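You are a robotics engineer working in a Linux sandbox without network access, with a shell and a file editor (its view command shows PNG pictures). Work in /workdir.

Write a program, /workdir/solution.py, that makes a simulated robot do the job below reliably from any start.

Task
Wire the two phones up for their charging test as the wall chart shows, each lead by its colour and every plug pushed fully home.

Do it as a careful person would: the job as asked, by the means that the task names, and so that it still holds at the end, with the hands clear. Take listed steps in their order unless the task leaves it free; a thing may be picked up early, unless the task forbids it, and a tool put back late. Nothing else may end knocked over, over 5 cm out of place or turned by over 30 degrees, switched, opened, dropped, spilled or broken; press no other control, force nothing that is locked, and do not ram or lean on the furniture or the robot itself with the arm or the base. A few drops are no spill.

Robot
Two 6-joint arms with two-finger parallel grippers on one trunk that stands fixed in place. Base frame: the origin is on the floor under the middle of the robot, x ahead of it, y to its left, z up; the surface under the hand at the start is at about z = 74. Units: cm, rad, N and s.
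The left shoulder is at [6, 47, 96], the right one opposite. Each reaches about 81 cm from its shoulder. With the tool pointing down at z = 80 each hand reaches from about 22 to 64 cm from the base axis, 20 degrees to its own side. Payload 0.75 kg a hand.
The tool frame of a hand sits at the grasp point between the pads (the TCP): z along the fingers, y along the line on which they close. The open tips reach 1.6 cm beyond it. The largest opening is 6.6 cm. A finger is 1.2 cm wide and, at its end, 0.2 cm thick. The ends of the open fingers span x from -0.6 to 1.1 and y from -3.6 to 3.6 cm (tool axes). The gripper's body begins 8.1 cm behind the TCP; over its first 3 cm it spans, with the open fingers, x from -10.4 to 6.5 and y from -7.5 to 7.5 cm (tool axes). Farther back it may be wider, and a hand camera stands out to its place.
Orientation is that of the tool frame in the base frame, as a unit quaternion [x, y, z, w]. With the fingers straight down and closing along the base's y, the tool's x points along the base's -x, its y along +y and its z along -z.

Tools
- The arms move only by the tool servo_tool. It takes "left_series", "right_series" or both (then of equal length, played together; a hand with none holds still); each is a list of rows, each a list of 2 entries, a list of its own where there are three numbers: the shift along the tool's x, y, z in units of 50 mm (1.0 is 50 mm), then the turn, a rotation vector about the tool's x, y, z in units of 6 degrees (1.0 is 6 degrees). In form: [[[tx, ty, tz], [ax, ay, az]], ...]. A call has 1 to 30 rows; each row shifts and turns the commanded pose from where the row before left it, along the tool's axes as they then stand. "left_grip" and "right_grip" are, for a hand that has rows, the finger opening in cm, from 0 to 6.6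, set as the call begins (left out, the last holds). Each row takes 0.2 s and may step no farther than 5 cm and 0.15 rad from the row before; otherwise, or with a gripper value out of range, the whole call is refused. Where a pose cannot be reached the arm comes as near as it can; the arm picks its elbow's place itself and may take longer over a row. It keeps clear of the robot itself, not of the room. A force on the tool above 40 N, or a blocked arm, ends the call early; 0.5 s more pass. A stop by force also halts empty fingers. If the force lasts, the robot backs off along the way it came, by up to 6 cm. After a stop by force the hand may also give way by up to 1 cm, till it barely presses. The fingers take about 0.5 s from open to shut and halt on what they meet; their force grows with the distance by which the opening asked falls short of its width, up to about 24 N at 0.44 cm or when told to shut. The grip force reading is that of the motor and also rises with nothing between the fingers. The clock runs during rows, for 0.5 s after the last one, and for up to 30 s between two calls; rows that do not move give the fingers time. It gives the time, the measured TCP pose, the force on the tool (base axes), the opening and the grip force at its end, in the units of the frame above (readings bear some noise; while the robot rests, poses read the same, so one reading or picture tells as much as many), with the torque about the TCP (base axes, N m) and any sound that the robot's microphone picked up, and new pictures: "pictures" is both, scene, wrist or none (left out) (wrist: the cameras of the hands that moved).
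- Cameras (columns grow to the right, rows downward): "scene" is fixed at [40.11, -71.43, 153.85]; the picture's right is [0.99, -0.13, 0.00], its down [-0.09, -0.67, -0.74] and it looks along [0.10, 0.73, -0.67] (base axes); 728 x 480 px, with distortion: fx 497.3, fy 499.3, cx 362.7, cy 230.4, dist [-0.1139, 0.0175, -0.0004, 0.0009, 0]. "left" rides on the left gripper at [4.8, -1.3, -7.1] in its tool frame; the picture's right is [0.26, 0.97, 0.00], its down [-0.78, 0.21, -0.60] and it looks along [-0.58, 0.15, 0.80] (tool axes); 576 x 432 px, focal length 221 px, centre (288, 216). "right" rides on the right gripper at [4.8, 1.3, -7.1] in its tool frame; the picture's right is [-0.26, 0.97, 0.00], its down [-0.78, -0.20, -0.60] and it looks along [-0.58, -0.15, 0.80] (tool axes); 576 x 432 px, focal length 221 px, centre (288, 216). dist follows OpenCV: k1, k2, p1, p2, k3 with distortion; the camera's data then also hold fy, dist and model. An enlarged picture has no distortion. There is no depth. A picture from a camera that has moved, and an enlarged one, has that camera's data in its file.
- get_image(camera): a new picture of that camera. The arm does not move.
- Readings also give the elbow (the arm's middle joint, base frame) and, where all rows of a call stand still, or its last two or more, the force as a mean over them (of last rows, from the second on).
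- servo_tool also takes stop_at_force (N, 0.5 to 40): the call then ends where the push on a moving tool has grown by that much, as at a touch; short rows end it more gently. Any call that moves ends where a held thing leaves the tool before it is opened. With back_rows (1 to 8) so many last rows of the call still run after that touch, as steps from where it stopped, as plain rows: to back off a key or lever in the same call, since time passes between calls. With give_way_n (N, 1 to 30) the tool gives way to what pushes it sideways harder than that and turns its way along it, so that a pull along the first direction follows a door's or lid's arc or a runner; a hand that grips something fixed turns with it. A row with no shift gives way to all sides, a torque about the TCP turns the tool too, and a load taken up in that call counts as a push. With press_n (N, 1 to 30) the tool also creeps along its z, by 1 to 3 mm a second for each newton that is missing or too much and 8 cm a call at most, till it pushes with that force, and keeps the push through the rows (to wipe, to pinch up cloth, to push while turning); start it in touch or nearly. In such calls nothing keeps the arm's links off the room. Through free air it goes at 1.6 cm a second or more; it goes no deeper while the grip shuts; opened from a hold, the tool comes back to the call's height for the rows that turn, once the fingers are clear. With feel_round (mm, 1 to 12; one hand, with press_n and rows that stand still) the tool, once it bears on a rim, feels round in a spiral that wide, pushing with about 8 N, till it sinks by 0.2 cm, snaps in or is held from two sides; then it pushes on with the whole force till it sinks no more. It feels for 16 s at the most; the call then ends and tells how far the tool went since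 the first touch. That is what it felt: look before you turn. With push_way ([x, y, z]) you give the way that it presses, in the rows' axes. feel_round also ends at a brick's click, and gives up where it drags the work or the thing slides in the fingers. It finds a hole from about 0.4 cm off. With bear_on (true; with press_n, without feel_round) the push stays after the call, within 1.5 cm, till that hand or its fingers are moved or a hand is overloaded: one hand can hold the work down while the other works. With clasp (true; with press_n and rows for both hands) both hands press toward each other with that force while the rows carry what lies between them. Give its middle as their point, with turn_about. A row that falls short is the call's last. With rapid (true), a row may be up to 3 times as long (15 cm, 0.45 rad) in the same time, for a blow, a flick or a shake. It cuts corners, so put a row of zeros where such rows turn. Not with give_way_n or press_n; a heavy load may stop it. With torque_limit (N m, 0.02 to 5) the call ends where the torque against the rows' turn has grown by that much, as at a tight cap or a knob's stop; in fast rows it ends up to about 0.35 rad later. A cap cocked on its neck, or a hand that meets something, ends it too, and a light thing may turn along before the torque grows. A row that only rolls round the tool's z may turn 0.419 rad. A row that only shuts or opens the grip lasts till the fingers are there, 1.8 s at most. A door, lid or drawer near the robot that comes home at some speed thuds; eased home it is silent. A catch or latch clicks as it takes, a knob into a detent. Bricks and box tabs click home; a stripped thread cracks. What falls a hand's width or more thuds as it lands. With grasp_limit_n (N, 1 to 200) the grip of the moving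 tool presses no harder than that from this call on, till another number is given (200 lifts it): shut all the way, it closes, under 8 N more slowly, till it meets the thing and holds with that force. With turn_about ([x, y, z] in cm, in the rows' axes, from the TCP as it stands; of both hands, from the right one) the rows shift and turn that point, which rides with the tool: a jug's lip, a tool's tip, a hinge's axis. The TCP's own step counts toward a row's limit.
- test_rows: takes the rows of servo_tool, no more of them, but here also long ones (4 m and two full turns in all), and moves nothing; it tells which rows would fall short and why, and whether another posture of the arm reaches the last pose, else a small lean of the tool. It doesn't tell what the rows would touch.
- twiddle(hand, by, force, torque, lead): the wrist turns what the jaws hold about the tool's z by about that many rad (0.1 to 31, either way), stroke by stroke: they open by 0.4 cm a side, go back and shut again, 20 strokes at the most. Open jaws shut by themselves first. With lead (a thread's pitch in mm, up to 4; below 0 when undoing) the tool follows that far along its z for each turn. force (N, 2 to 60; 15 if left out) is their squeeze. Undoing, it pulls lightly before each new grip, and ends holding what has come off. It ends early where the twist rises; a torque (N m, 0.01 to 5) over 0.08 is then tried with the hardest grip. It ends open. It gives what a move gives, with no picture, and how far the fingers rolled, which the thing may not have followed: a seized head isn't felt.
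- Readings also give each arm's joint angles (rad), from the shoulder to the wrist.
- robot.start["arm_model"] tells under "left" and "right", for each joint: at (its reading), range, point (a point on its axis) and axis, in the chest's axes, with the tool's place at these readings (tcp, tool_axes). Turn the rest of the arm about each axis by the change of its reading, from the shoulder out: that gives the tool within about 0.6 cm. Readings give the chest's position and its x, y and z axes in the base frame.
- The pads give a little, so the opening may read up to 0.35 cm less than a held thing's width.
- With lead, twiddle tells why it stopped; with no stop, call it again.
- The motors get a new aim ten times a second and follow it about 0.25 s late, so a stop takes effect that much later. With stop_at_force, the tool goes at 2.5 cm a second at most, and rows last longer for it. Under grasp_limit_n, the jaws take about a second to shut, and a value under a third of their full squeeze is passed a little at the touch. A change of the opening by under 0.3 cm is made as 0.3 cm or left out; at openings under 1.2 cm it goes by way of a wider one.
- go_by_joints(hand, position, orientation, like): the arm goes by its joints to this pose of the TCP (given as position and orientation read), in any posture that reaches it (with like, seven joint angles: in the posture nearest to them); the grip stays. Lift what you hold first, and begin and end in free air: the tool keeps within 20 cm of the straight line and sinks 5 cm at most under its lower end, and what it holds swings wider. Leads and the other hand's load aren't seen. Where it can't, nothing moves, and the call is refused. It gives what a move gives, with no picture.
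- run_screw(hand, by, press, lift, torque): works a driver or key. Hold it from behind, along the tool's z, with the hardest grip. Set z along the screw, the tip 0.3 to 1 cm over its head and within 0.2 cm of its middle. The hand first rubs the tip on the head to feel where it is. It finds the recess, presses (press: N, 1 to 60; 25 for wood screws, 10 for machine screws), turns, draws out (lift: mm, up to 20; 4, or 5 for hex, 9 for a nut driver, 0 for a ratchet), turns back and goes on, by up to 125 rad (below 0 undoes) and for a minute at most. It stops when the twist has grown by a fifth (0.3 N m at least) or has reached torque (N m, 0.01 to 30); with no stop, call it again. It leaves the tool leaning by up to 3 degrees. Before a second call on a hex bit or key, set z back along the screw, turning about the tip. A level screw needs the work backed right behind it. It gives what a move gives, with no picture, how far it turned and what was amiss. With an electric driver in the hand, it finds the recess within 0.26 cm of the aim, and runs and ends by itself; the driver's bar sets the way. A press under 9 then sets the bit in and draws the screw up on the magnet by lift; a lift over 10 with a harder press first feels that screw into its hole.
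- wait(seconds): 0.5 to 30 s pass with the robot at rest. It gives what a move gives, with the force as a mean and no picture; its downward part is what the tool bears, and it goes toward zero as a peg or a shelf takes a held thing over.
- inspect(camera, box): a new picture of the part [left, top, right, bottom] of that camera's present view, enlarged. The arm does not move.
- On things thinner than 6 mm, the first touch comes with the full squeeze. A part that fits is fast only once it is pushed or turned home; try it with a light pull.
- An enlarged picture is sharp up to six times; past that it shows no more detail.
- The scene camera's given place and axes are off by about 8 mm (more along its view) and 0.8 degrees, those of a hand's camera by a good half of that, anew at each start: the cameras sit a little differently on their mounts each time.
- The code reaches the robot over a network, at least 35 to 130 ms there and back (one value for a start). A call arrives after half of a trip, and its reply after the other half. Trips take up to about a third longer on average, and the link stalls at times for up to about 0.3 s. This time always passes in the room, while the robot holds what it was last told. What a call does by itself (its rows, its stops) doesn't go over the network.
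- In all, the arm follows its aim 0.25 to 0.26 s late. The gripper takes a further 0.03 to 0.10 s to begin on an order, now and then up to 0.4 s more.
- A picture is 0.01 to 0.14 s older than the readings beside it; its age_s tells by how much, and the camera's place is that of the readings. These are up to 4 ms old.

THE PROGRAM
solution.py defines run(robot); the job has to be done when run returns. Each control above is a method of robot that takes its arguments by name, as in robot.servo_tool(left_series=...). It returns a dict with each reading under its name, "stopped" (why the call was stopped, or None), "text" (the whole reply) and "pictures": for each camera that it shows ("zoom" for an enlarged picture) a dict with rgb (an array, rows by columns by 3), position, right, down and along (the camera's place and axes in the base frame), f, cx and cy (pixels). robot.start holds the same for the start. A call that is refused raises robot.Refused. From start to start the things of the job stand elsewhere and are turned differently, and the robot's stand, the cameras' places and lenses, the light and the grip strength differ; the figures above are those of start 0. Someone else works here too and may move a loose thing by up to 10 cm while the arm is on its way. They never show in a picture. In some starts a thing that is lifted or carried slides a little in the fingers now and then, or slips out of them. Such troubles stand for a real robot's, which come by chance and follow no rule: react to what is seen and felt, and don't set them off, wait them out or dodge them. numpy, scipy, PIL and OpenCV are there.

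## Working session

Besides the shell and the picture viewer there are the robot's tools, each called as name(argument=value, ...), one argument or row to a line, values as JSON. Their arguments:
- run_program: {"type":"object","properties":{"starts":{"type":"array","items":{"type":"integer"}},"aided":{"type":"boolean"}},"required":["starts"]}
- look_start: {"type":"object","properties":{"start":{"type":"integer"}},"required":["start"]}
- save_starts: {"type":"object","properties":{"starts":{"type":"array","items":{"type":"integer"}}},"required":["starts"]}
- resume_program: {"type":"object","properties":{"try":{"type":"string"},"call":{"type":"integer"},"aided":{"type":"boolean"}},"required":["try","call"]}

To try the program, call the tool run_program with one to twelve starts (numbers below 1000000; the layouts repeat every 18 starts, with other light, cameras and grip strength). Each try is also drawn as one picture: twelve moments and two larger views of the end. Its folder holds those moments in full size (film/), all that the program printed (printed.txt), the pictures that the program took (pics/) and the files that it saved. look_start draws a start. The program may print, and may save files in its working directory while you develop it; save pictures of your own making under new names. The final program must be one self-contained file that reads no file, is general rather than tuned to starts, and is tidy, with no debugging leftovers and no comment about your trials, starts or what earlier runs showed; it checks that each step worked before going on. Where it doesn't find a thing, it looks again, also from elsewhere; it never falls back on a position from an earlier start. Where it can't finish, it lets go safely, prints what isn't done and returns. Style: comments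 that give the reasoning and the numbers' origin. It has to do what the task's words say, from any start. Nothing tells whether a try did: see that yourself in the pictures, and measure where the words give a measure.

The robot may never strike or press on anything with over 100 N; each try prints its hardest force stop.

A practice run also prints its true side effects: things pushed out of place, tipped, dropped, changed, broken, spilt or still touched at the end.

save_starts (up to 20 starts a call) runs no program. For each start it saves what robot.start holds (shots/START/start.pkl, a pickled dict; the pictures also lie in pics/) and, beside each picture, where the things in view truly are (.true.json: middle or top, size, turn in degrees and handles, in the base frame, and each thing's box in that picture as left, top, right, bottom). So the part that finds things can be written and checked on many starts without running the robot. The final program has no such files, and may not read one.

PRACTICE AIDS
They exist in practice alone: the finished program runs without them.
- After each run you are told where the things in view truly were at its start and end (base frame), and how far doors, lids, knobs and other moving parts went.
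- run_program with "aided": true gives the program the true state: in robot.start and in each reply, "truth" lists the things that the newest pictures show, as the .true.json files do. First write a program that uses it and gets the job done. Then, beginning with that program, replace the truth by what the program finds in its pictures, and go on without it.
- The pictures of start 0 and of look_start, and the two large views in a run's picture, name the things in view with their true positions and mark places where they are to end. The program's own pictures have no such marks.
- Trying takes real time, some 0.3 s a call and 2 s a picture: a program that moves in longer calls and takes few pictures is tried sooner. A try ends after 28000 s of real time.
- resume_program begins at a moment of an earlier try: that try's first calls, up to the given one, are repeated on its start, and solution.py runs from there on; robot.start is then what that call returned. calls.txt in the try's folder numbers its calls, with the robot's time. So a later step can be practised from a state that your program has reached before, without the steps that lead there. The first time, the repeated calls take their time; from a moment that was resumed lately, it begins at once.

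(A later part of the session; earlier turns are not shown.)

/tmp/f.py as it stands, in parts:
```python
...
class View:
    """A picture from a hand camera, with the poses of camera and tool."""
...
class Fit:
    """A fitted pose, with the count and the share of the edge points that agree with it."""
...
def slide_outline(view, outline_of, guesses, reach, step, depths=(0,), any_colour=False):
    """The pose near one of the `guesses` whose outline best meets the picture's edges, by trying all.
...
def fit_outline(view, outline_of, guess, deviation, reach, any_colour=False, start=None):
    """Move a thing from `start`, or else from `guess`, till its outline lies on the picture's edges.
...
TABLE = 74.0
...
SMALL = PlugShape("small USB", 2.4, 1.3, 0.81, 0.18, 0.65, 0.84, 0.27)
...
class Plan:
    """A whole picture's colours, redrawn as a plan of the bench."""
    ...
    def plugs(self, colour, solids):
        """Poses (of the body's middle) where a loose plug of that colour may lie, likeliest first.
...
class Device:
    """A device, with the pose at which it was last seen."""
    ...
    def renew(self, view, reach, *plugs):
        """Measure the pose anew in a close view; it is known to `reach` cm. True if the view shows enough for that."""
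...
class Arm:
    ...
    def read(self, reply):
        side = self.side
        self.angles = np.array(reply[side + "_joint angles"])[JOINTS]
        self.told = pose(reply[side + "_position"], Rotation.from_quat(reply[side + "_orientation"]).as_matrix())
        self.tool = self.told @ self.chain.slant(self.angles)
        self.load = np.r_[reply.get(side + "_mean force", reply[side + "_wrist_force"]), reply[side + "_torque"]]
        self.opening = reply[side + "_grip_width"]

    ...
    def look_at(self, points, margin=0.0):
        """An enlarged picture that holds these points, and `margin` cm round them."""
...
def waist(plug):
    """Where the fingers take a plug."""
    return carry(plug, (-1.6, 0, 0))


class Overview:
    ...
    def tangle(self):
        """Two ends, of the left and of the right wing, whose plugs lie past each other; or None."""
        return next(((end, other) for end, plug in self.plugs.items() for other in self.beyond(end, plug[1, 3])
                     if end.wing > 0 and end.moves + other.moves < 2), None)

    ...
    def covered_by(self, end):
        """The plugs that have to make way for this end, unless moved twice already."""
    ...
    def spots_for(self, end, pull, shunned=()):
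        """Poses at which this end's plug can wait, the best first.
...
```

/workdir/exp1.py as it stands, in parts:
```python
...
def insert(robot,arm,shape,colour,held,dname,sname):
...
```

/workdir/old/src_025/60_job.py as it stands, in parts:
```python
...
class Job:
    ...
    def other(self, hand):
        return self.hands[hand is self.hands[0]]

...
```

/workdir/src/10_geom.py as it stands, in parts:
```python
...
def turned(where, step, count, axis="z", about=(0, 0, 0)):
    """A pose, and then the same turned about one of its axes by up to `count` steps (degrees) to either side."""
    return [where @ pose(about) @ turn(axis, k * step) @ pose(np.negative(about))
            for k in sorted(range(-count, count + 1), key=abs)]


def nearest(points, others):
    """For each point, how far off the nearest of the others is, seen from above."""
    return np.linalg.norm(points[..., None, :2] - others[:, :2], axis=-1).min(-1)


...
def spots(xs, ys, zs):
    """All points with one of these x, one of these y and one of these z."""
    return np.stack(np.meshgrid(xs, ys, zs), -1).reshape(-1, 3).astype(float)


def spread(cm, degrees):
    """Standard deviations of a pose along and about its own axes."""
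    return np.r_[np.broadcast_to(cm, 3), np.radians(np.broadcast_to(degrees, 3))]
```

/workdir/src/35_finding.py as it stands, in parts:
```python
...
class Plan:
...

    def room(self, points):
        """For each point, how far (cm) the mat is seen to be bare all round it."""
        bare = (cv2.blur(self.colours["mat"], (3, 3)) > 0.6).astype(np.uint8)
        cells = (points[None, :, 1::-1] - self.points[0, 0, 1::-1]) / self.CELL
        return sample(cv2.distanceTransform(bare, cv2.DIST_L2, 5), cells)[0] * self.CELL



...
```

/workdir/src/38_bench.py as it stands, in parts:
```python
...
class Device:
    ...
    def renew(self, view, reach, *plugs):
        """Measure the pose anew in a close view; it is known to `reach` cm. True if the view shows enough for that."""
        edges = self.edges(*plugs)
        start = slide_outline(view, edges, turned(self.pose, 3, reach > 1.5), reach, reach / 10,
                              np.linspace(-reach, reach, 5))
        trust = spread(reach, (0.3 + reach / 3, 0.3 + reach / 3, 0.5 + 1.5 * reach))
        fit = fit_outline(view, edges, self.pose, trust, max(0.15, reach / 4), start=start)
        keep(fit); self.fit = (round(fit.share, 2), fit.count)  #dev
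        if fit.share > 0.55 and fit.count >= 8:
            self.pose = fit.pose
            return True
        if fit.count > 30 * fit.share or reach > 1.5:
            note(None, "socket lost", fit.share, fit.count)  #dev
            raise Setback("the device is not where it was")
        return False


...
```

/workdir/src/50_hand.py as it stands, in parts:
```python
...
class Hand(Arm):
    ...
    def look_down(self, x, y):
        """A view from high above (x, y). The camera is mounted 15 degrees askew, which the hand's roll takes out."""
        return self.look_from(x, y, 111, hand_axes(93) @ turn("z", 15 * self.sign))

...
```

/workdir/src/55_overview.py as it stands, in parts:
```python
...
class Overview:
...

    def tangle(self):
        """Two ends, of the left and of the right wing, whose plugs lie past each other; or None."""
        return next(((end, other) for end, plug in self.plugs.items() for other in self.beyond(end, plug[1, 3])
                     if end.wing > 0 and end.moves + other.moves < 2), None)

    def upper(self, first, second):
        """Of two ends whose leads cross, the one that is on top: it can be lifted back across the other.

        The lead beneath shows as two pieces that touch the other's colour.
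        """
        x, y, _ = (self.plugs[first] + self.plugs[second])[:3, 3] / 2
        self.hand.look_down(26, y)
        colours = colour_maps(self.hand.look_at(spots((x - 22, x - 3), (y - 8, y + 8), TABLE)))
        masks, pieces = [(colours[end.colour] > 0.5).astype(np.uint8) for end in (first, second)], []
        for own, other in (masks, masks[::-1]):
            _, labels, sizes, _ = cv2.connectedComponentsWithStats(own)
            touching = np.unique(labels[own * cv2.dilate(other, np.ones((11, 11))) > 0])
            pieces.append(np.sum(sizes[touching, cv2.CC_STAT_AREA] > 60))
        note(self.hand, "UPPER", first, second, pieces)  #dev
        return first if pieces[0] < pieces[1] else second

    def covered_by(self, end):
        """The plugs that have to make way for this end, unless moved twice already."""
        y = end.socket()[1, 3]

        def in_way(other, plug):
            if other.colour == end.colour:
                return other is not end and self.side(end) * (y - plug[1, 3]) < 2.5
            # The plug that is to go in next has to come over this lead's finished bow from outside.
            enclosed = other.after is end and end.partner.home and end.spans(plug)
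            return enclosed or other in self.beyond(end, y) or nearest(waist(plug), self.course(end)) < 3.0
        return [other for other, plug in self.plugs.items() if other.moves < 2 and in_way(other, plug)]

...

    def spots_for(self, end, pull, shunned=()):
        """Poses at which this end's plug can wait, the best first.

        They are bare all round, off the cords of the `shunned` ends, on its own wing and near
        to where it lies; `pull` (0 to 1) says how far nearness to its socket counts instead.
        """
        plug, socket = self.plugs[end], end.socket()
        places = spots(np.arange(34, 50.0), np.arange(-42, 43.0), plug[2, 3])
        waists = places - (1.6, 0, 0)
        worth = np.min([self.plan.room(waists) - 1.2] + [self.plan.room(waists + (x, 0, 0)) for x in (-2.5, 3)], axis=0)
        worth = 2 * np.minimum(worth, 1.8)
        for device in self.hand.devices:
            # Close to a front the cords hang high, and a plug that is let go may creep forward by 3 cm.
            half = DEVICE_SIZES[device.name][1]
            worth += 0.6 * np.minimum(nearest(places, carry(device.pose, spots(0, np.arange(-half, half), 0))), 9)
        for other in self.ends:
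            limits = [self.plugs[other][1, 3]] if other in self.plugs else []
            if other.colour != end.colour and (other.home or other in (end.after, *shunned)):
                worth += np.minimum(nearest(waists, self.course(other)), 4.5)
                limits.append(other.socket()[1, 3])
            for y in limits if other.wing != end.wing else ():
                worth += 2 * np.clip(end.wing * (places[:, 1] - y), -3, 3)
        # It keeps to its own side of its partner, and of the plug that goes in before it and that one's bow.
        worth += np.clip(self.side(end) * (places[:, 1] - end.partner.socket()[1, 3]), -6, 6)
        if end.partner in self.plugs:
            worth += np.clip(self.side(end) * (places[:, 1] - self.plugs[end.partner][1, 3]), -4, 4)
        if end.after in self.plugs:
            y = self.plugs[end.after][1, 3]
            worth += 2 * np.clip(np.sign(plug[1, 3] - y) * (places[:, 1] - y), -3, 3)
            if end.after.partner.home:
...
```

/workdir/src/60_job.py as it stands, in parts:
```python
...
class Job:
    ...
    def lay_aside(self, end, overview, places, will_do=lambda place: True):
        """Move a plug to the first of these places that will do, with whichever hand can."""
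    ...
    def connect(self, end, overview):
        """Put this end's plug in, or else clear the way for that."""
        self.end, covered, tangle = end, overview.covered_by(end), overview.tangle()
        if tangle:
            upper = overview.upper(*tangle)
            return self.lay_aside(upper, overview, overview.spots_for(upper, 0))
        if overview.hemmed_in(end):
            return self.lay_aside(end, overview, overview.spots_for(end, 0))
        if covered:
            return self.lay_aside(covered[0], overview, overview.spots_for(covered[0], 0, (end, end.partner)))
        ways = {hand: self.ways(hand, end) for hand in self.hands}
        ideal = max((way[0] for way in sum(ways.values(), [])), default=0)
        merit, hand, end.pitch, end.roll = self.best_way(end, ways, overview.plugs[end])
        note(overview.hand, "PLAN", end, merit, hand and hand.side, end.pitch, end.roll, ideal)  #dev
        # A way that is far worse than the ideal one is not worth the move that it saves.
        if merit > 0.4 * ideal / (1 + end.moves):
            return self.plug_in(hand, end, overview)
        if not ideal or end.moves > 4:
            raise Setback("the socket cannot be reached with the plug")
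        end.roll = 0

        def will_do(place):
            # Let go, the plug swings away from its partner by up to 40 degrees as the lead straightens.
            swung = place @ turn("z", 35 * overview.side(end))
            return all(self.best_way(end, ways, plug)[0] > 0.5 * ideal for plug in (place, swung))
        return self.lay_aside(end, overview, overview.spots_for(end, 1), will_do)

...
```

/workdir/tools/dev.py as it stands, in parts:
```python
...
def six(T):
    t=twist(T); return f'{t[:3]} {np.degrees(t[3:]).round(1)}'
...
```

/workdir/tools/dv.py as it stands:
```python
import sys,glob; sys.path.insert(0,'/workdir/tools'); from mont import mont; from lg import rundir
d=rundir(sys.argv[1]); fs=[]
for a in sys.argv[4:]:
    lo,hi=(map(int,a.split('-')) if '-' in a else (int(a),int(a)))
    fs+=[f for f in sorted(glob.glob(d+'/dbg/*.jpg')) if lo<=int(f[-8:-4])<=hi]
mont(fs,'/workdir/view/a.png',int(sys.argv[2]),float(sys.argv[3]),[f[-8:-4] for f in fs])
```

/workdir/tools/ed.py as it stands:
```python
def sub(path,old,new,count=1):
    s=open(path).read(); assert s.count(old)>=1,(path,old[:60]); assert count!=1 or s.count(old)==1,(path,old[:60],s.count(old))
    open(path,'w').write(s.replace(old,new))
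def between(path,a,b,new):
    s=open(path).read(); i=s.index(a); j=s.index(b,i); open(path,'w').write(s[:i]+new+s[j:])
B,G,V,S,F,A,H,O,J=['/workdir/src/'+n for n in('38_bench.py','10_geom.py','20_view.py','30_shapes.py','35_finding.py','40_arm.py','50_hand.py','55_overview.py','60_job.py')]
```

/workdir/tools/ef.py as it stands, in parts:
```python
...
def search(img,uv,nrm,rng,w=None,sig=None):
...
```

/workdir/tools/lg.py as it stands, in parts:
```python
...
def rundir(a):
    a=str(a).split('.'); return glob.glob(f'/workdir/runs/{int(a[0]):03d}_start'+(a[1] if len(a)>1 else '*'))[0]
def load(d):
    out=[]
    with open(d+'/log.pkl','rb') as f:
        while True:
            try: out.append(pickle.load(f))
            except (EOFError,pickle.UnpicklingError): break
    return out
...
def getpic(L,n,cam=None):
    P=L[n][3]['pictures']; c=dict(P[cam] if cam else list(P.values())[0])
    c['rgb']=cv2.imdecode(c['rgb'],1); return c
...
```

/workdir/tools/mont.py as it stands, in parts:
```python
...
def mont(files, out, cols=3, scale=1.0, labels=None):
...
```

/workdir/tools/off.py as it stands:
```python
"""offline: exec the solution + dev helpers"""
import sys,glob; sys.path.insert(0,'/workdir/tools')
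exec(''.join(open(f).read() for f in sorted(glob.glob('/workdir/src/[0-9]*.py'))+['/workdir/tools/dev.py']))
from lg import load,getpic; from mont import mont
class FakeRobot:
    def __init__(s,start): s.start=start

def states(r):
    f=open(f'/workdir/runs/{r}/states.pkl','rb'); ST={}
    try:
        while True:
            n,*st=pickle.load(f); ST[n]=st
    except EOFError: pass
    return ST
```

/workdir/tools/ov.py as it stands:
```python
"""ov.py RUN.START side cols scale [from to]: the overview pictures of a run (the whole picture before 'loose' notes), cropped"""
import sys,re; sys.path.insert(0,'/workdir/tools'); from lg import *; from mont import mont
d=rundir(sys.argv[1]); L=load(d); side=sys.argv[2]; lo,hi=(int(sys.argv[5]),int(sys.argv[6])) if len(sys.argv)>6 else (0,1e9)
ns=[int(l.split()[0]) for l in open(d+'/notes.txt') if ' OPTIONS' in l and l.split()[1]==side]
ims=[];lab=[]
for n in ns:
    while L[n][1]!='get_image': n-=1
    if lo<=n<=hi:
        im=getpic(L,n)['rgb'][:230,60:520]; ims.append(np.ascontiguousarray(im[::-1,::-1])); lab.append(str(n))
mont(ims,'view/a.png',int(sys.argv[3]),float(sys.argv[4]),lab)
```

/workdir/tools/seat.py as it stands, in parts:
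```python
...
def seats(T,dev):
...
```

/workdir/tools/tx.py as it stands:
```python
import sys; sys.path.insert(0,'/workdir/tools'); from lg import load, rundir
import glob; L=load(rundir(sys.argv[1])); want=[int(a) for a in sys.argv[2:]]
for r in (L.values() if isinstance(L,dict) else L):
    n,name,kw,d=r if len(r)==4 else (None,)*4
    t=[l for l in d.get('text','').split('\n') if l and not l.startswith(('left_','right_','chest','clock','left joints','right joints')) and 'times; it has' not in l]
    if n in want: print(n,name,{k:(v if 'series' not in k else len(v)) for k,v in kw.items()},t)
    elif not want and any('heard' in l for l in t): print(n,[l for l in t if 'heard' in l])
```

```bash
cd /workdir && cat > tools/fin.py <<'E'
"""fin.py RUN: last known seating of every plug (truth; aided runs only)"""
import sys,glob; sys.path.insert(0,'/workdir/tools'); from seat import *
for d in sorted(glob.glob('/workdir/runs/%03d_start*'%int(sys.argv[1]))):
    L=load(d); dev={}; last={}
    for n,name,kw,r in L:
        if r.get('pictures'):
            for key,v in seats(r.get('truth') or [],dev): last[key]=v
    print(d.split('start')[1].ljust(6),' '.join(f'{k[0][:3]}.{k[1][0]} {v[0]:+.2f}' for k,v in sorted(last.items())), '  <<<' if len(last)<8 or min(v[0] for v in last.values())<-0.12 else '')
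E
python3 tools/fin.py 35; awk '$1>=395 && $1<=425' runs/035_start6/notes.txt | grep -v loose| cut -c1-200;  grep -n "^ \[4" runs/035_start6/notes.txt | head; echo;  awk '$1>=380 && $1<=396' runs/035_start318/notes.txt | cut -c1-200
```

```text
0      bla.m +0.05 bla.s -0.01 blu.h +0.00 blu.m +0.05 red.m +0.05 red.s -0.00 whi.h -0.01 whi.m -0.05 
1      bla.m -0.09 bla.s -0.01 blu.h -0.01 blu.m +0.06 red.m -0.07 red.s -0.04 whi.h -0.16 whi.m +0.03   <<<
1003   bla.m +0.05 bla.s -0.02 blu.h -0.11 blu.m +0.05 red.m +0.05 red.s +0.06 whi.h -0.10 whi.m +0.05 
112    bla.m +0.06 bla.s +0.00 blu.h -0.01 blu.m +0.01 red.m +0.04 red.s -0.04 whi.h +0.05 whi.m -0.06 
117    bla.m -0.02 bla.s -0.03 blu.h -0.04 blu.m -0.08 red.m +0.00 red.s +0.03 whi.h -0.01 whi.m -0.00 
14     bla.m -0.05 bla.s +0.05 blu.h -0.10 blu.m +0.00 red.m -0.07 red.s +0.05 whi.h -0.00 whi.m -0.07 
15     bla.m +0.05 bla.s -0.01 blu.h -0.12 blu.m +0.05 red.m +0.05 red.s -0.00 whi.h -0.10 whi.m +0.05 
17     bla.m +0.05 bla.s -0.05 blu.h -0.10 blu.m +0.05 red.m +0.05 red.s -0.06 whi.h -0.10 whi.m +0.05 
205    bla.m -0.07 bla.s -0.01 blu.h -0.01 blu.m +0.05 red.m -0.00 red.s -0.00 whi.h +0.01 whi.m -0.01 
318    bla.m +0.01 bla.s -0.03 blu.h -0.01 blu.m -0.02 red.m +0.05 red.s +0.03 whi.h -0.05 whi.m +0.05 
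5      bla.m -0.05 bla.s +0.01 blu.h -0.00 blu.m -0.05 red.m -0.05 red.s +0.06 whi.h -0.10 whi.m -0.15   <<<
6      bla.m +0.05 bla.s -0.07 blu.h -0.10 blu.m -0.05 red.m +0.05 red.s -0.06 whi.h -0.00 whi.m -0.05 
396 R plug [ 41.54 -15.87  74.81] [  2.   -2.2 -52.6] off [-0.03 -0.   -0.03] 0.97 84
396 R take [0.3  0.01 2.47] [0.3  0.01 2.46] [-0.5  0.1 -0.1] [-2.79 -4.71  2.43]
398 R plug [ 41.57 -15.87  74.81] [  2.3  -2.9 -52.4] off [ 0.03 -0.    0.  ] 0.96 75
398 R take [0.01 0.06 0.04] [0.02 0.05 0.03] [-0.   0.6 -0.3] [-2.69 -4.66  2.01]
401 R held change [ 0.09  0.02 -0.13] [ 0.2 -0.5  1.2] 0.89 42 1.19
404 L SETBACK blue small USB plug into holder blue phone the arm was held up on its way
407 - spot meter [50.95  0.72 73.88] [0.1 0.1 0.2] 1.0 125
407 - spot holder [ 49.55 -25.    74.33] [0.7 1.2 0.5] 0.84 178
410 - spot supply [57.25 19.93 74.21] [ 0.1 -0.8 -3.2] 1.0 130
415 R OPTIONS [('blue', 'holder', 1)]
415 R ASIDE white small USB plug into holder white phone [ 39.13 -33.06  74.41] [  0.    0.  -49.4] [ 38.   -35.    74.41] [0.  0.  0.5] 64 False
417 R plug [ 38.85 -33.22  74.79] [  2.   -0.8 -49.4] off [-0.27 -0.16  0.38] 1.0 96
419 R plug [ 38.86 -33.22  74.75] [  2.1  -1.4 -49.3] off [ 0.   -0.   -0.03] 0.99 92
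419 R take [0.33 0.3  2.62] [0.33 0.29 2.6 ] [ 0.5  0.7 -0.2] [ 0.3  -0.29  1.58]
421 R plug [ 38.86 -33.21  74.76] [  1.2  -1.6 -49.3] off [0.   0.01 0.01] 0.94 84
421 R take [-0.03 -0.57 -0.05] [-0.03 -0.56 -0.06] [-0.9  0.4  0. ] [-3.53 -2.97  4.93]

381 R plug [ 47.65 -21.16  74.51] [ 0.5 -1.8 19.2] off [ 0.05  0.01 -0.02] 1.0 90
381 R take [-0.5  -0.14  0.15] [-0.5  -0.16  0.14] [-0.3  0.4 -0.5] [-6.59 -5.07  9.2 ]
383 R plug [ 47.61 -21.15  74.53] [ 0.2 -1.6 19.2] off [-0.04  0.01  0.02] 0.97 88
383 R take [-0.01 -0.01  0.12] [-0.01 -0.01  0.12] [ 0.  -0.2  0.1] [-4.79 -3.6   6.15]
389 - socket lost 0.53 31
393 L SETBACK blue small USB plug into holder blue phone the device is not where it was
396 - spot meter [50.9  -8.81 73.86] [ 0.  -0.1  2.7] 1.0 127
396 - spot holder [ 55.72 -33.76  74.18] [0.6 0.9 6.5] 0.81 161
```

```bash
cd /workdir && cat > /tmp/s.py <<'E'
import glob,re,numpy as np,sys
np.set_printoptions(precision=2,suppress=True,linewidth=200)
R={}
for d in sorted(glob.glob('runs/0%s_*'%sys.argv[1])):
    for l in open(d+'/notes.txt'):
        if 'SEATED' in l:
            w=l.split(); k=(w[3],re.search(r'into (\w+)',l).group(1))
            v=[float(x) for x in re.findall(r'-?\d+\.?\d*',l[l.index('['):])]
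            R.setdefault(k,[]).append((d.split('start')[1],w[0],v))
for k,X in sorted(R.items()):
    print(k,'depth',np.array([x[2][0] for x in X]),'\n      yaw',np.array([x[2][5] for x in X]),'\n      pitch',np.array([x[2][4] for x in X]),'\n      share',np.array([x[2][6] for x in X]))
print([x[0] for x in X])
E
python3 /tmp/s.py 35; python3 tools/seat.py 35.1 35.5
```

```text
('black', 'meter') depth [-0.04 -0.02  0.   -0.   -0.02 -0.02 -0.03 -0.03  0.    0.01 -0.03 -0.04] 
      yaw [ 0.8  1.   0.9  0.2  0.8  0.5 -0.2  0.6  0.6  0.5  0.2  0.7] 
      pitch [ 0.1  0.1 -0.1  0.  -0.1 -0.3 -0.   0.  -0.2 -0.3 -0.2 -0.2] 
      share [0.97 0.95 0.91 0.9  0.98 0.94 0.88 0.93 0.7  0.89 0.84 0.95]
('black', 'supply') depth [0.03 0.08 0.03 0.04 0.06 0.08 0.03 0.03 0.05 0.08 0.03 0.11] 
      yaw [ 0.4  0.5  0.7  0.   0.9  0.9  0.1  0.5  0.5 -0.1  0.2  0.7] 
      pitch [-0.2 -0.8  0.2 -0.   0.   0.1 -0.1 -0.1 -0.3 -0.3 -0.2 -0.3] 
      share [0.96 0.91 0.76 0.82 0.98 0.91 0.98 0.74 0.94 0.84 0.84 0.75]
('blue', 'holder') depth [-0.03 -0.05 -0.08 -0.02 -0.01 -0.04 -0.02 -0.01 -0.02 -0.1   0.03 -0.12] 
      yaw [-1.5 -2.6 -1.2 -1.4 -0.3 -1.  -2.  -0.6 -2.5 -3.  -0.5 -3.1] 
      pitch [ 0.5  0.   0.4  0.4 -0.2  0.7  0.3  0.4  0.4  1.5 -0.8  1.4] 
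      share [1.   0.97 0.96 1.   1.   1.   1.   1.   1.   1.   1.   0.97]
('blue', 'meter') depth [-0.01 -0.01  0.03 -0.01 -0.03  0.01  0.04  0.   -0.02 -0.01  0.02 -0.04] 
      yaw [ 1.1  1.   0.4  0.6  1.7  0.1  1.3  0.3  0.4  0.5  0.5 -0.5] 
      pitch [-3.1 -2.4 -3.5 -2.3 -2.6 -2.6 -4.2 -2.9 -2.7 -2.9 -3.3 -3.3] 
      share [1.   1.   1.   0.97 1.   0.99 1.   1.   0.99 1.   1.   1.  ]
('red', 'meter') depth [-0.02 -0.01 -0.04 -0.01 -0.01 -0.03 -0.03 -0.02 -0.07 -0.01 -0.03 -0.  ] 
      yaw [ 0.1  0.1 -0.2 -0.3  0.1 -0.1  0.1  0.1 -0.4 -0.1 -0.1  0.7] 
      pitch [-0.3 -0.6 -0.1 -0.5 -0.7 -0.1 -0.1 -0.2 -0.  -0.4 -0.2  0.1] 
      share [0.95 0.97 0.93 0.9  0.98 0.95 0.94 0.95 1.   1.   0.95 1.  ]
('red', 'supply') depth [0.04 0.08 0.07 0.07 0.07 0.07 0.01 0.06 0.05 0.03 0.04 0.07] 
      yaw [ 0.5  0.1 -0.  -0.4 -0.2 -0.1 -0.1  0.3  0.5 -0.1 -0.   1. ] 
      pitch [-0.1 -0.4 -0.   0.  -0.2 -0.1 -0.1 -0.1 -0.1 -0.4 -0.1 -0. ] 
      share [0.95 0.92 0.91 0.84 0.93 0.92 0.98 0.83 0.76 0.9  0.96 0.93]
('white', 'holder') depth [-0.   -0.03 -0.07  0.02 -0.05  0.01 -0.03 -0.    0.   -0.04  0.03 -0.08] 
      yaw [ 0.6  0.3  0.4 -0.1  0.  -0.  -0.2  0.2 -0.1 -0.2  0.  -0.1] 
      pitch [2.  2.1 1.1 1.4 1.5 1.3 0.9 2.5 1.  2.5 1.6 3.5] 
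      share [1.   0.98 0.96 1.   0.98 0.98 1.   0.98 1.   1.   1.   1.  ]
('white', 'meter') depth [-0.1  -0.03 -0.08 -0.04 -0.04 -0.06 -0.09 -0.07 -0.07 -0.06 -0.07 -0.1 ] 
      yaw [ 2.8 -0.4  0.7 -0.3  0.1  0.9  0.7  0.4  0.2  0.4  3.3  0.8] 
      pitch [-1.6 -3.5 -2.2 -3.2 -2.2 -3.1 -2.5 -2.4 -2.3 -2.8 -4.  -2.6] 
      share [1.   0.99 1.   0.97 0.99 0.98 1.   1.   1.   1.   0.99 1.  ]
['0', '1', '1003', '112', '117', '14', '15', '17', '205', '318', '5', '6']
== 35.1
red supply (128,-0.04,0,0)
heard  (121,snap) (172,snap) (226,snap) (278,snap) (326,snap) (396,snap) (457,snap) (494,snap)
red meter (184,-0.07,1,0)
black meter (236,-0.09,1,-1)
black supply (277,-0.21,-1,0) (286,-0.01,0,0)
blue meter (337,0.06,1,-1)
white meter (408,0.03,1,0)
blue holder (456,-0.23,1,-4) (465,-0.02,-1,-1)
white holder (501,-0.16,1,-2)
== 35.5
blue meter (96,0.05,0,-1) (207,0.05,0,1) (324,-0.05,0,1)
heard  (85,snap) (157,snap) (220,snap) (266,snap) (313,snap) (358,snap) (415,snap) (451,snap)
white meter (170,-0.05,-2,-3) (205,-0.05,0,-2) (245,-0.05,2,-1) (324,-0.15,3,0)
red meter (230,0.05,0,0) (324,-0.05,0,0)
red supply (273,0.06,0,0)
black meter (324,-0.05,0,0)
black supply (366,0.01,0,0)
blue holder (422,-0.0,0,-1)
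white holder (458,-0.1,0,-2)
```

```bash
cd /workdir && python3 tools/dv.py 35.318 2 1.0 387 389 && cp view/a.png view/b.png; python3 tools/tx.py 35.6 400 402 403 404 | cut -c1-300; python3 tools/lg.py 35.6 3 0.8 401 407 412
```

```text
400 servo_tool {'right_series': 7} []
402 servo_tool {'right_series': 13} ['heard: thud', 'stopped in row 13 (right hand): the held thing left the tool; the commanded pose is now the measured one']
403 servo_tool {'right_series': 3, 'right_grip': 3.7} []
404 servo_tool {'right_series': 7} []
```

View /workdir/view/b.png

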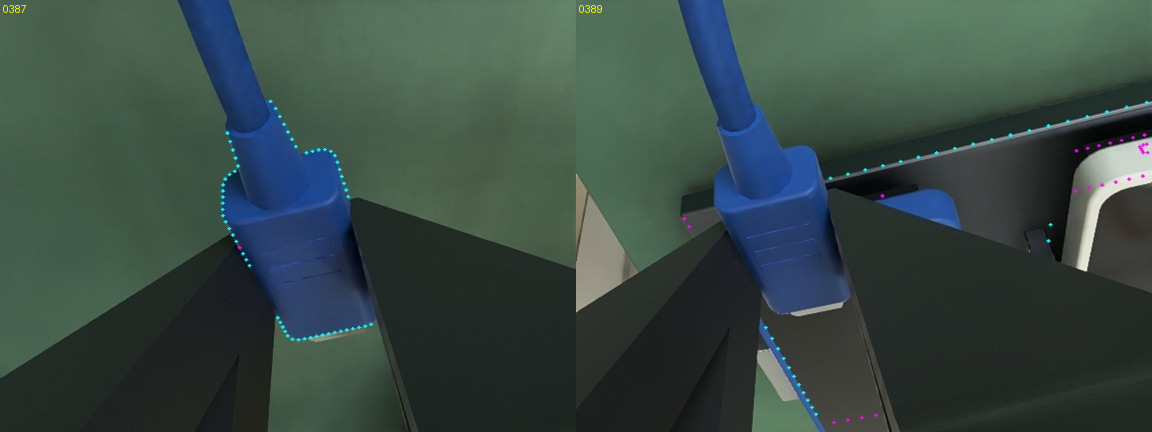

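```bash
cd /workdir && python3 - <<'E'
import sys; sys.path.insert(0,'tools')
from lg import *
L=load(rundir('35.6'))
for n in (399,400,402,403,404):
    rep=L[n][3]; print(n,{k[6:]:rep[k] for k in rep if k in('right_position','right_wrist_force','right_grip_width','right_grip_force')},rep['clock'])
for n in (394,401,407,412,415):
    for t in L[n][3].get('truth',[]):
        if 'blue' in t['name'] or 'white' in t['name']: print(n,t['name'],t['centre'],t.get('yaw'),t.get('tilt'),t.get('top_z'))
E
python3 tools/ov.py 35.6 R 3 1.0 300 480
```

```text
399 {'position': [40.72, -14.0, 75.79], 'wrist_force': [-1.5, -3.0, 3.3], 'grip_width': 1.19, 'grip_force': 32.5} 604.3
400 {'position': [40.65, -13.97, 77.93], 'wrist_force': [3.1, 5.1, -4.1], 'grip_width': 1.19, 'grip_force': 33.1} 606.3
402 {'position': [41.74, -29.84, 86.45], 'wrist_force': [-0.3, 0.5, 0.4], 'grip_width': 0.0, 'grip_force': 25.4} 610.9
403 {'position': [41.75, -29.86, 86.45], 'wrist_force': [0.1, -1.4, 0.9], 'grip_width': 3.7, 'grip_force': 0.2} 612.3
404 {'position': [38.4, -29.95, 91.45], 'wrist_force': [2.8, 1.9, -1.4], 'grip_width': 3.7, 'grip_force': 0.0} 614.3
394 blue lead [40.2, -2.2, 75.5] None None 78.0
394 blue wide usb plug [49.7, -6.9, 78.0] -91.0 91 None
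394 blue small usb plug [41.1, -14.8, 74.5] -143.0 90 None
394 white lead [37.4, -15.0, 75.2] None None 78.0
394 white wide usb plug [49.7, -2.3, 78.0] -89.0 90 None
394 white small usb plug [38.2, -34.0, 74.5] -145.0 90 None
401 blue lead [40.2, -2.2, 76.0] None None 78.0
401 blue wide usb plug [49.7, -6.9, 78.0] -91.0 91 None
401 blue small usb plug [41.1, -14.7, 76.6] -143.0 91 None
401 white lead [37.4, -14.9, 75.3] None None 78.0
401 white wide usb plug [49.7, -2.3, 78.0] -89.0 90 None
401 white small usb plug [38.2, -33.9, 74.5] -145.0 90 None
407 blue lead [39.2, -9.1, 75.2] None None 78.0
407 blue wide usb plug [49.7, -6.9, 78.0] -91.0 91 None
407 blue small usb plug [45.1, -23.3, 74.5] -122.0 90 None
407 white lead [36.9, -13.8, 75.2] None None 78.0
407 white wide usb plug [49.7, -2.3, 78.0] -89.0 90 None
407 white small usb plug [38.5, -32.2, 74.5] -140.0 90 None
412 blue lead [39.2, -9.1, 75.2] None None 78.0
412 blue wide usb plug [49.7, -6.9, 78.0] -91.0 91 None
412 blue small usb plug [45.1, -23.3, 74.5] -122.0 90 None
412 white lead [36.9, -13.8, 75.2] None None 78.0
412 white wide usb plug [49.7, -2.3, 78.0] -89.0 90 None
412 white small usb plug [38.5, -32.2, 74.5] -140.0 90 None
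415 blue lead [39.2, -9.1, 75.2] None None 78.0
415 blue wide usb plug [49.7, -6.9, 78.0] -91.0 91 None
415 blue small usb plug [45.1, -23.3, 74.5] -122.0 90 None
415 white lead [36.9, -13.8, 75.2] None None 78.0
415 white wide usb plug [49.7, -2.3, 78.0] -89.0 90 None
415 white small usb plug [38.5, -32.2, 74.5] -140.0 90 None
```

View /workdir/view/a.png

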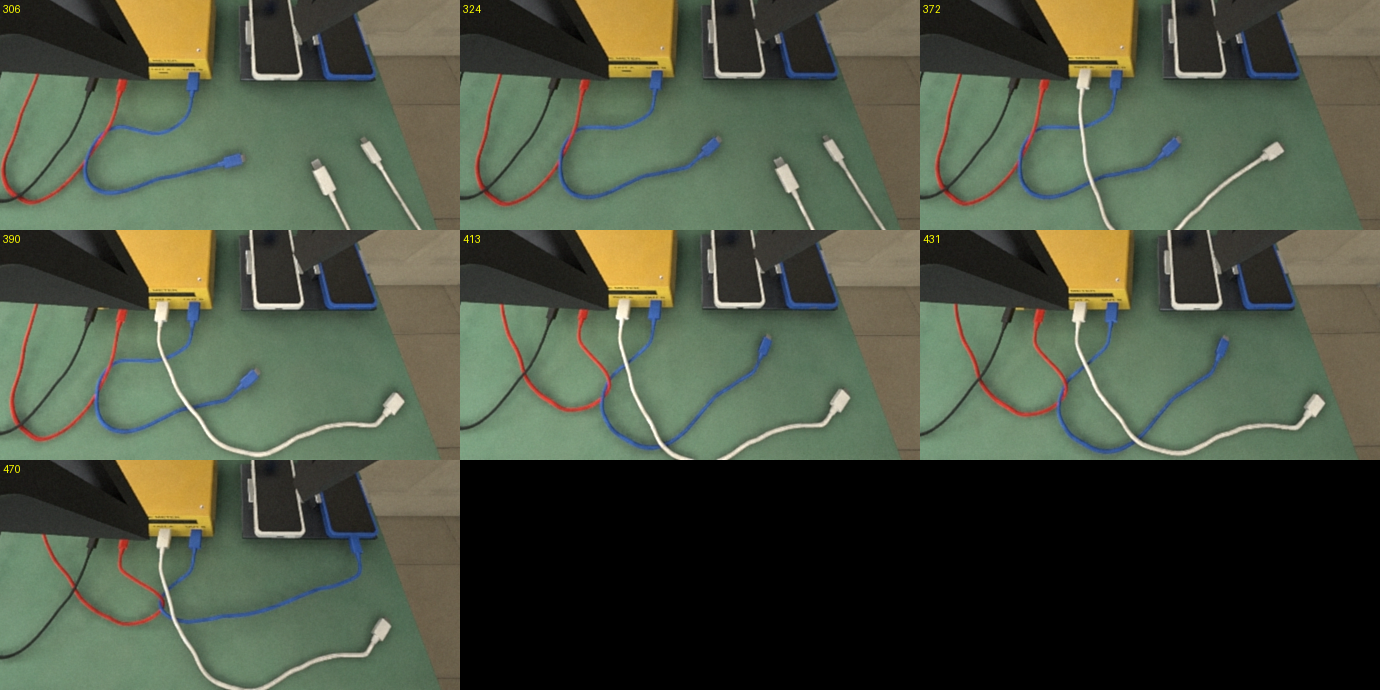

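```bash
cd /workdir && python3 - <<'E'
import sys; sys.path.insert(0,'tools')
from lg import *; from mont import mont
import cv2
ims=[];lab=[]
for run in ('35.6','32.6'):
    L=load(rundir(run))
    ns=[n for n,name,kw,d in L if name=='get_image' and n<110]
    print(run,ns)
for s in (6,16,17,1,4,7,13,14,5,3,11,2):
    for cam in ('right',):
        im=cv2.cvtColor(cv2.imread(f'shots/{s}/pics/000_{cam}.png'),cv2.COLOR_BGR2RGB)
        ims.append(im[::-1,::-1].copy()); lab.append(f'{s} {cam}')
mont(ims[:6],'view/a.png',3,0.8,lab)
E
```

```text
35.6 [3, 5, 8, 11, 14, 17, 21, 25, 27, 30, 33, 36, 39, 43, 46, 103]
32.6 [3, 5, 8, 11, 14, 17, 21, 25, 27, 30, 33, 36, 39, 43, 46, 102]
```

View /workdir/view/a.png

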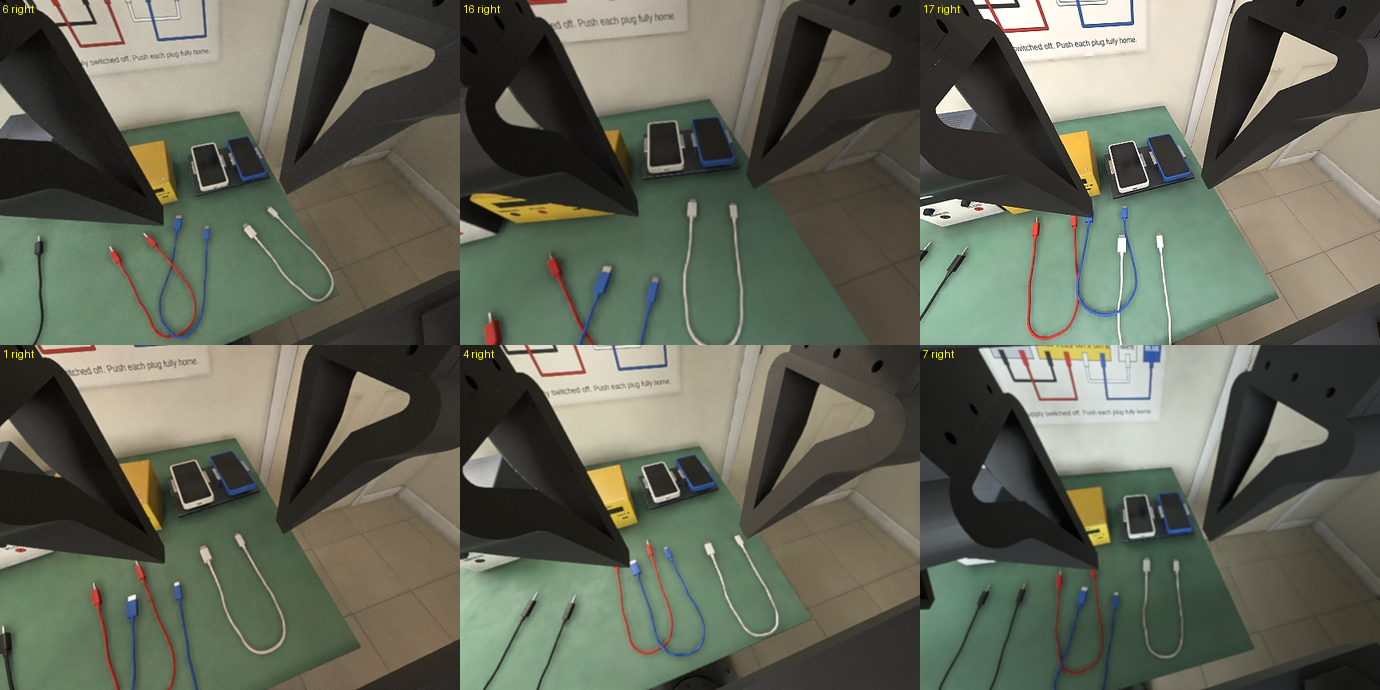

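```bash
cd /workdir && python3 - <<'E'
import sys; sys.path.insert(0,'tools')
from lg import *; from mont import mont
import cv2,glob
ims=[];lab=[]
def crop(im,box,s): 
    return cv2.resize(im[box[1]:box[3],box[0]:box[2]],None,fx=s,fy=s,interpolation=cv2.INTER_CUBIC)
im=cv2.cvtColor(cv2.imread('shots/6/pics/000_right.png'),cv2.COLOR_BGR2RGB)[::-1,::-1]
ims.append(crop(im,(130,262,300,432),2.6)); lab.append('6 start')
for run in ('35.6','32.6'):
    L=load(rundir(run))
    for n in (46,103 if run=='35.6' else 102):
        im=getpic(L,n)['rgb'][::-1,::-1]
        ims.append(crop(np.ascontiguousarray(im),(120,262,290,432) if n==46 else (200,262,370,432),2.6)); lab.append(f'{run} {n}')
mont(ims,'view/a.png',3,1,lab)
E
python3 tools/ov.py 32.6 R 3 1.0 300 500 ; cp view/a.png view/b.png; python3 - <<'E'
import sys; sys.path.insert(0,'/workdir/tools')
from lg import *; from mont import mont
import cv2,glob
ims=[];lab=[]
def crop(im,box,s): 
    return cv2.resize(im[box[1]:box[3],box[0]:box[2]],None,fx=s,fy=s,interpolation=cv2.INTER_CUBIC)
im=cv2.cvtColor(cv2.imread('/workdir/shots/6/pics/000_right.png'),cv2.COLOR_BGR2RGB)[::-1,::-1]
ims.append(crop(im,(130,262,300,432),4)); lab.append('6 start')
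L=load(rundir('35.6'))
im=getpic(L,46)['rgb'][::-1,::-1]
ims.append(crop(np.ascontiguousarray(im),(120,262,290,432),4)); lab.append('46')
mont(ims,'/workdir/view/a.png',2,1,lab)
E
```

```text
(no output)
```

View /workdir/view/a.png

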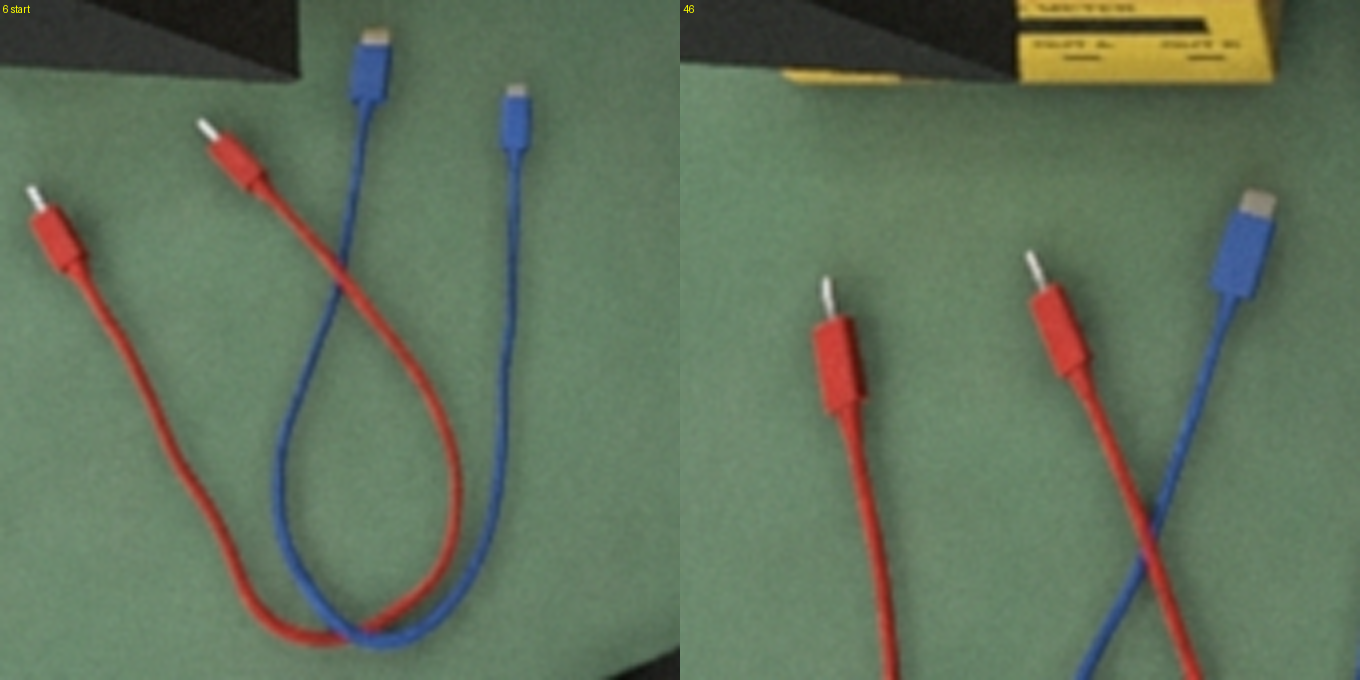

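View /workdir/view/b.png

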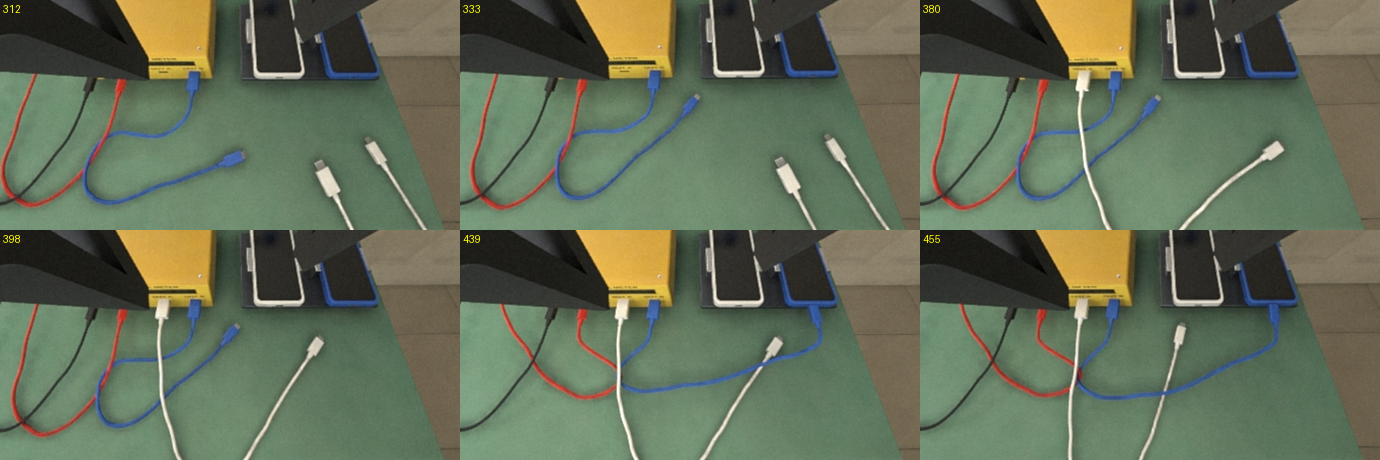

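```bash
cd /workdir && cat > /tmp/e4.py <<'E'
exec(open('/workdir/tools/ed.py').read())
between(O,'    def tangle(self):','    def covered_by(self','''    def tangle(self):
        """Are the two wings' inner leads crossed, or hooked through each other? Gives (end, past), or None.

        That end's lead is on top at the foremost crossing, which is undone by
        lifting it back. Of a hook this leaves one crossing, and the plug then lies `past` the other one.
        """
        ys = {end: plug[1, 3] for end, plug in self.plugs.items()}
        pair = [min((end for end in ys if end.wing == wing), key=lambda end: wing * ys[end], default=None)
                for wing in (1, -1)]
        if None in pair:
            return None
        gap, moves = ys[pair[0]] - ys[pair[1]], pair[0].moves + pair[1].moves
        # Leads whose plugs are 14 cm apart do not meet, as they are laid out.
        if moves > 1 or gap > (1 if moves or any(end.partner.home for end in pair) else 14):
            return None
        x, y, _ = (self.plugs[pair[0]] + self.plugs[pair[1]])[:3, 3] / 2
        self.hand.look_down(28, y)
        plan = Plan(self.hand.look_at(spots((x - 25, x + 2), (y - 10, y + 10), TABLE)))
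        pieces = {end: plan.pieces(end.colour, other.colour, waist(self.plugs[end])) for end, other in (pair, pair[::-1])}
        note(self.hand, "TANGLE", gap, list(pieces.values()))  #dev
        upper, lower = sorted(pair, key=pieces.get)
        if gap < 1:
            return upper, None
        return (upper, lower) if pieces[upper][0] > 1 else None

''')
sub(F,'''    def room(self, points):''','''    def pieces(self, colour, other, plug):
        """A cord shows cut where another lies on it. Gives the count of this colour's pieces that touch the other's,
        and the x to which the piece at the point `plug` reaches back."""
        own, beside = ((self.colours[name] > 0.5).astype(np.uint8) for name in (colour, other))
        if not own.any():
            return 0, np.inf
        _, labels, sizes, _ = cv2.connectedComponentsWithStats(own)
        touching = np.unique(labels[own * cv2.dilate(beside, np.ones((7, 7))) > 0])
        first = labels[own > 0][nearest(self.points[own > 0], plug[None]).argmin()]
        return np.sum(sizes[touching, cv2.CC_STAT_AREA] * self.CELL ** 2 > 0.5), self.points[labels == first, 0].min()

    def room(self, points):''')
sub(O,'def spots_for(self, end, pull, shunned=()):','def spots_for(self, end, pull, shunned=(), past=None):')
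sub(O,'''        They are bare all round, off the cords of the `shunned` ends, on its own wing and near
        to where it lies; `pull` (0 to 1) says how far nearness to its socket counts instead.''','''        They are bare all round, off the cords of the `shunned` ends, on its own wing (but beyond the end `past`)
        and near to where it lies; `pull` (0 to 1) says how far nearness to its socket counts instead.''')
sub(O,'''                worth += 2 * np.clip(end.wing * (places[:, 1] - y), -3, 3)''','''                worth += (-4 if other is past else 2) * np.clip(end.wing * (places[:, 1] - y), -3, 3)''')
sub(J,'''            upper = overview.upper(*tangle)
            return self.lay_aside(upper, overview, overview.spots_for(upper, 0))''','''            upper, past = tangle
            return self.lay_aside(upper, overview, overview.spots_for(upper, 0, past=past))''')
between(B,'        start = slide_outline(view, edges, turned(self.pose, 3, reach > 1.5)','        keep(fit); self.fit','''        trust = spread(reach, (0.3 + reach / 3, 0.3 + reach / 3, 0.5 + 1.5 * reach))
        fit = Fit(self.pose, np.array([], bool))
        # Where little of it shows, a wide search can take one line for another; a narrower one is then tried.
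        for span in (reach, reach / 3):
            if fit.share < 0.7:
                start = slide_outline(view, edges, turned(self.pose, 3, span > 1.5), span, span / 10,
                                      np.linspace(-span, span, 5))
                fit = max(fit_outline(view, edges, self.pose, trust, max(0.15, span / 4), start=start), fit,
                          key=lambda one: one.share)
''')
E
python3 /tmp/e4.py; cat > /tmp/t.py <<'E'
exec(open('/workdir/tools/off.py').read())
def note(*a): print(*a[1:])
def keep(f): pass
# renew at 35.318 call 389
r='035_start318'; L=load('runs/'+r); ST=states(r); n=389
h0=ST[n-1][0][1]; pic=getpic(L,n); v=View(pic,h0['tool'],h0['mount'],h0['opening'])
d=Device('holder'); d.pose=ST[n-1][2][2][0]; print(six(d.pose))
try: print(d.renew(v,2.0,(SMALL,v.tool@h0['held'])),six(d.pose),d.fit)
except Setback as s: print(s,d.fit)
# pieces on the old UPPER pictures
import re
for r in sorted(os.listdir('runs')):
    if not re.match('03[345]',r): continue
    ls=open(f'runs/{r}/notes.txt').read().splitlines()
    for i,l in enumerate(ls):
        if 'UPPER' in l:
            n=int(l.split()[0]); k=int(l.split()[1]=='R'); L=load('runs/'+r); ST=states(r); h0=ST[n-1][0][k]
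            plan=Plan(View(getpic(L,n),h0['tool'],h0['mount'],h0['opening']))
            print(r,l[-30:],plan.pieces('red','blue',np.array([42.,0,0])),plan.pieces('blue','red',np.array([42.,0,0])))
E
sed -i '1a import os' /tmp/t.py; python3 /tmp/t.py
```

```text
[ 55.55 -33.61  74.  ] [0. 0. 6.]
True [ 55.6  -33.62  74.12] [-0.1  0.   5.8] (0.97, 37)
033_start1 T B [np.int64(2), np.int64(1)] (np.int64(2), np.float64(23.799999999999926)) (np.int64(1), np.float64(19.599999999999966))
033_start7 T B [np.int64(2), np.int64(1)] (np.int64(2), np.float64(26.6499999999999)) (np.int64(1), np.float64(20.34999999999996))
034_start1003 T B [np.int64(2), np.int64(1)] (np.int64(2), np.float64(23.649999999999928)) (np.int64(1), np.float64(20.34999999999996))
034_start112 T B [np.int64(2), np.int64(1)] (np.int64(2), np.float64(25.59999999999991)) (np.int64(1), np.float64(23.049999999999933))
034_start121 T B [np.int64(2), np.int64(1)] (np.int64(2), np.float64(23.49999999999993)) (np.int64(1), np.float64(20.04999999999996))
034_start133 T B [np.int64(2), np.int64(1)] (np.int64(2), np.float64(26.4999999999999)) (np.int64(1), np.float64(20.04999999999996))
034_start205 T B [np.int64(2), np.int64(1)] (np.int64(2), np.float64(26.6499999999999)) (np.int64(1), np.float64(20.19999999999996))
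035_start1 T B [np.int64(2), np.int64(1)] (np.int64(2), np.float64(23.649999999999928)) (np.int64(1), np.float64(19.599999999999966))
035_start1003 T B [np.int64(2), np.int64(1)] (np.int64(2), np.float64(23.649999999999928)) (np.int64(1), np.float64(20.19999999999996))
035_start112 T B [np.int64(2), np.int64(1)] (np.int64(2), np.float64(25.59999999999991)) (np.int64(1), np.float64(23.049999999999933))
035_start205 T B [np.int64(2), np.int64(1)] (np.int64(2), np.float64(26.4999999999999)) (np.int64(1), np.float64(20.19999999999996))
```

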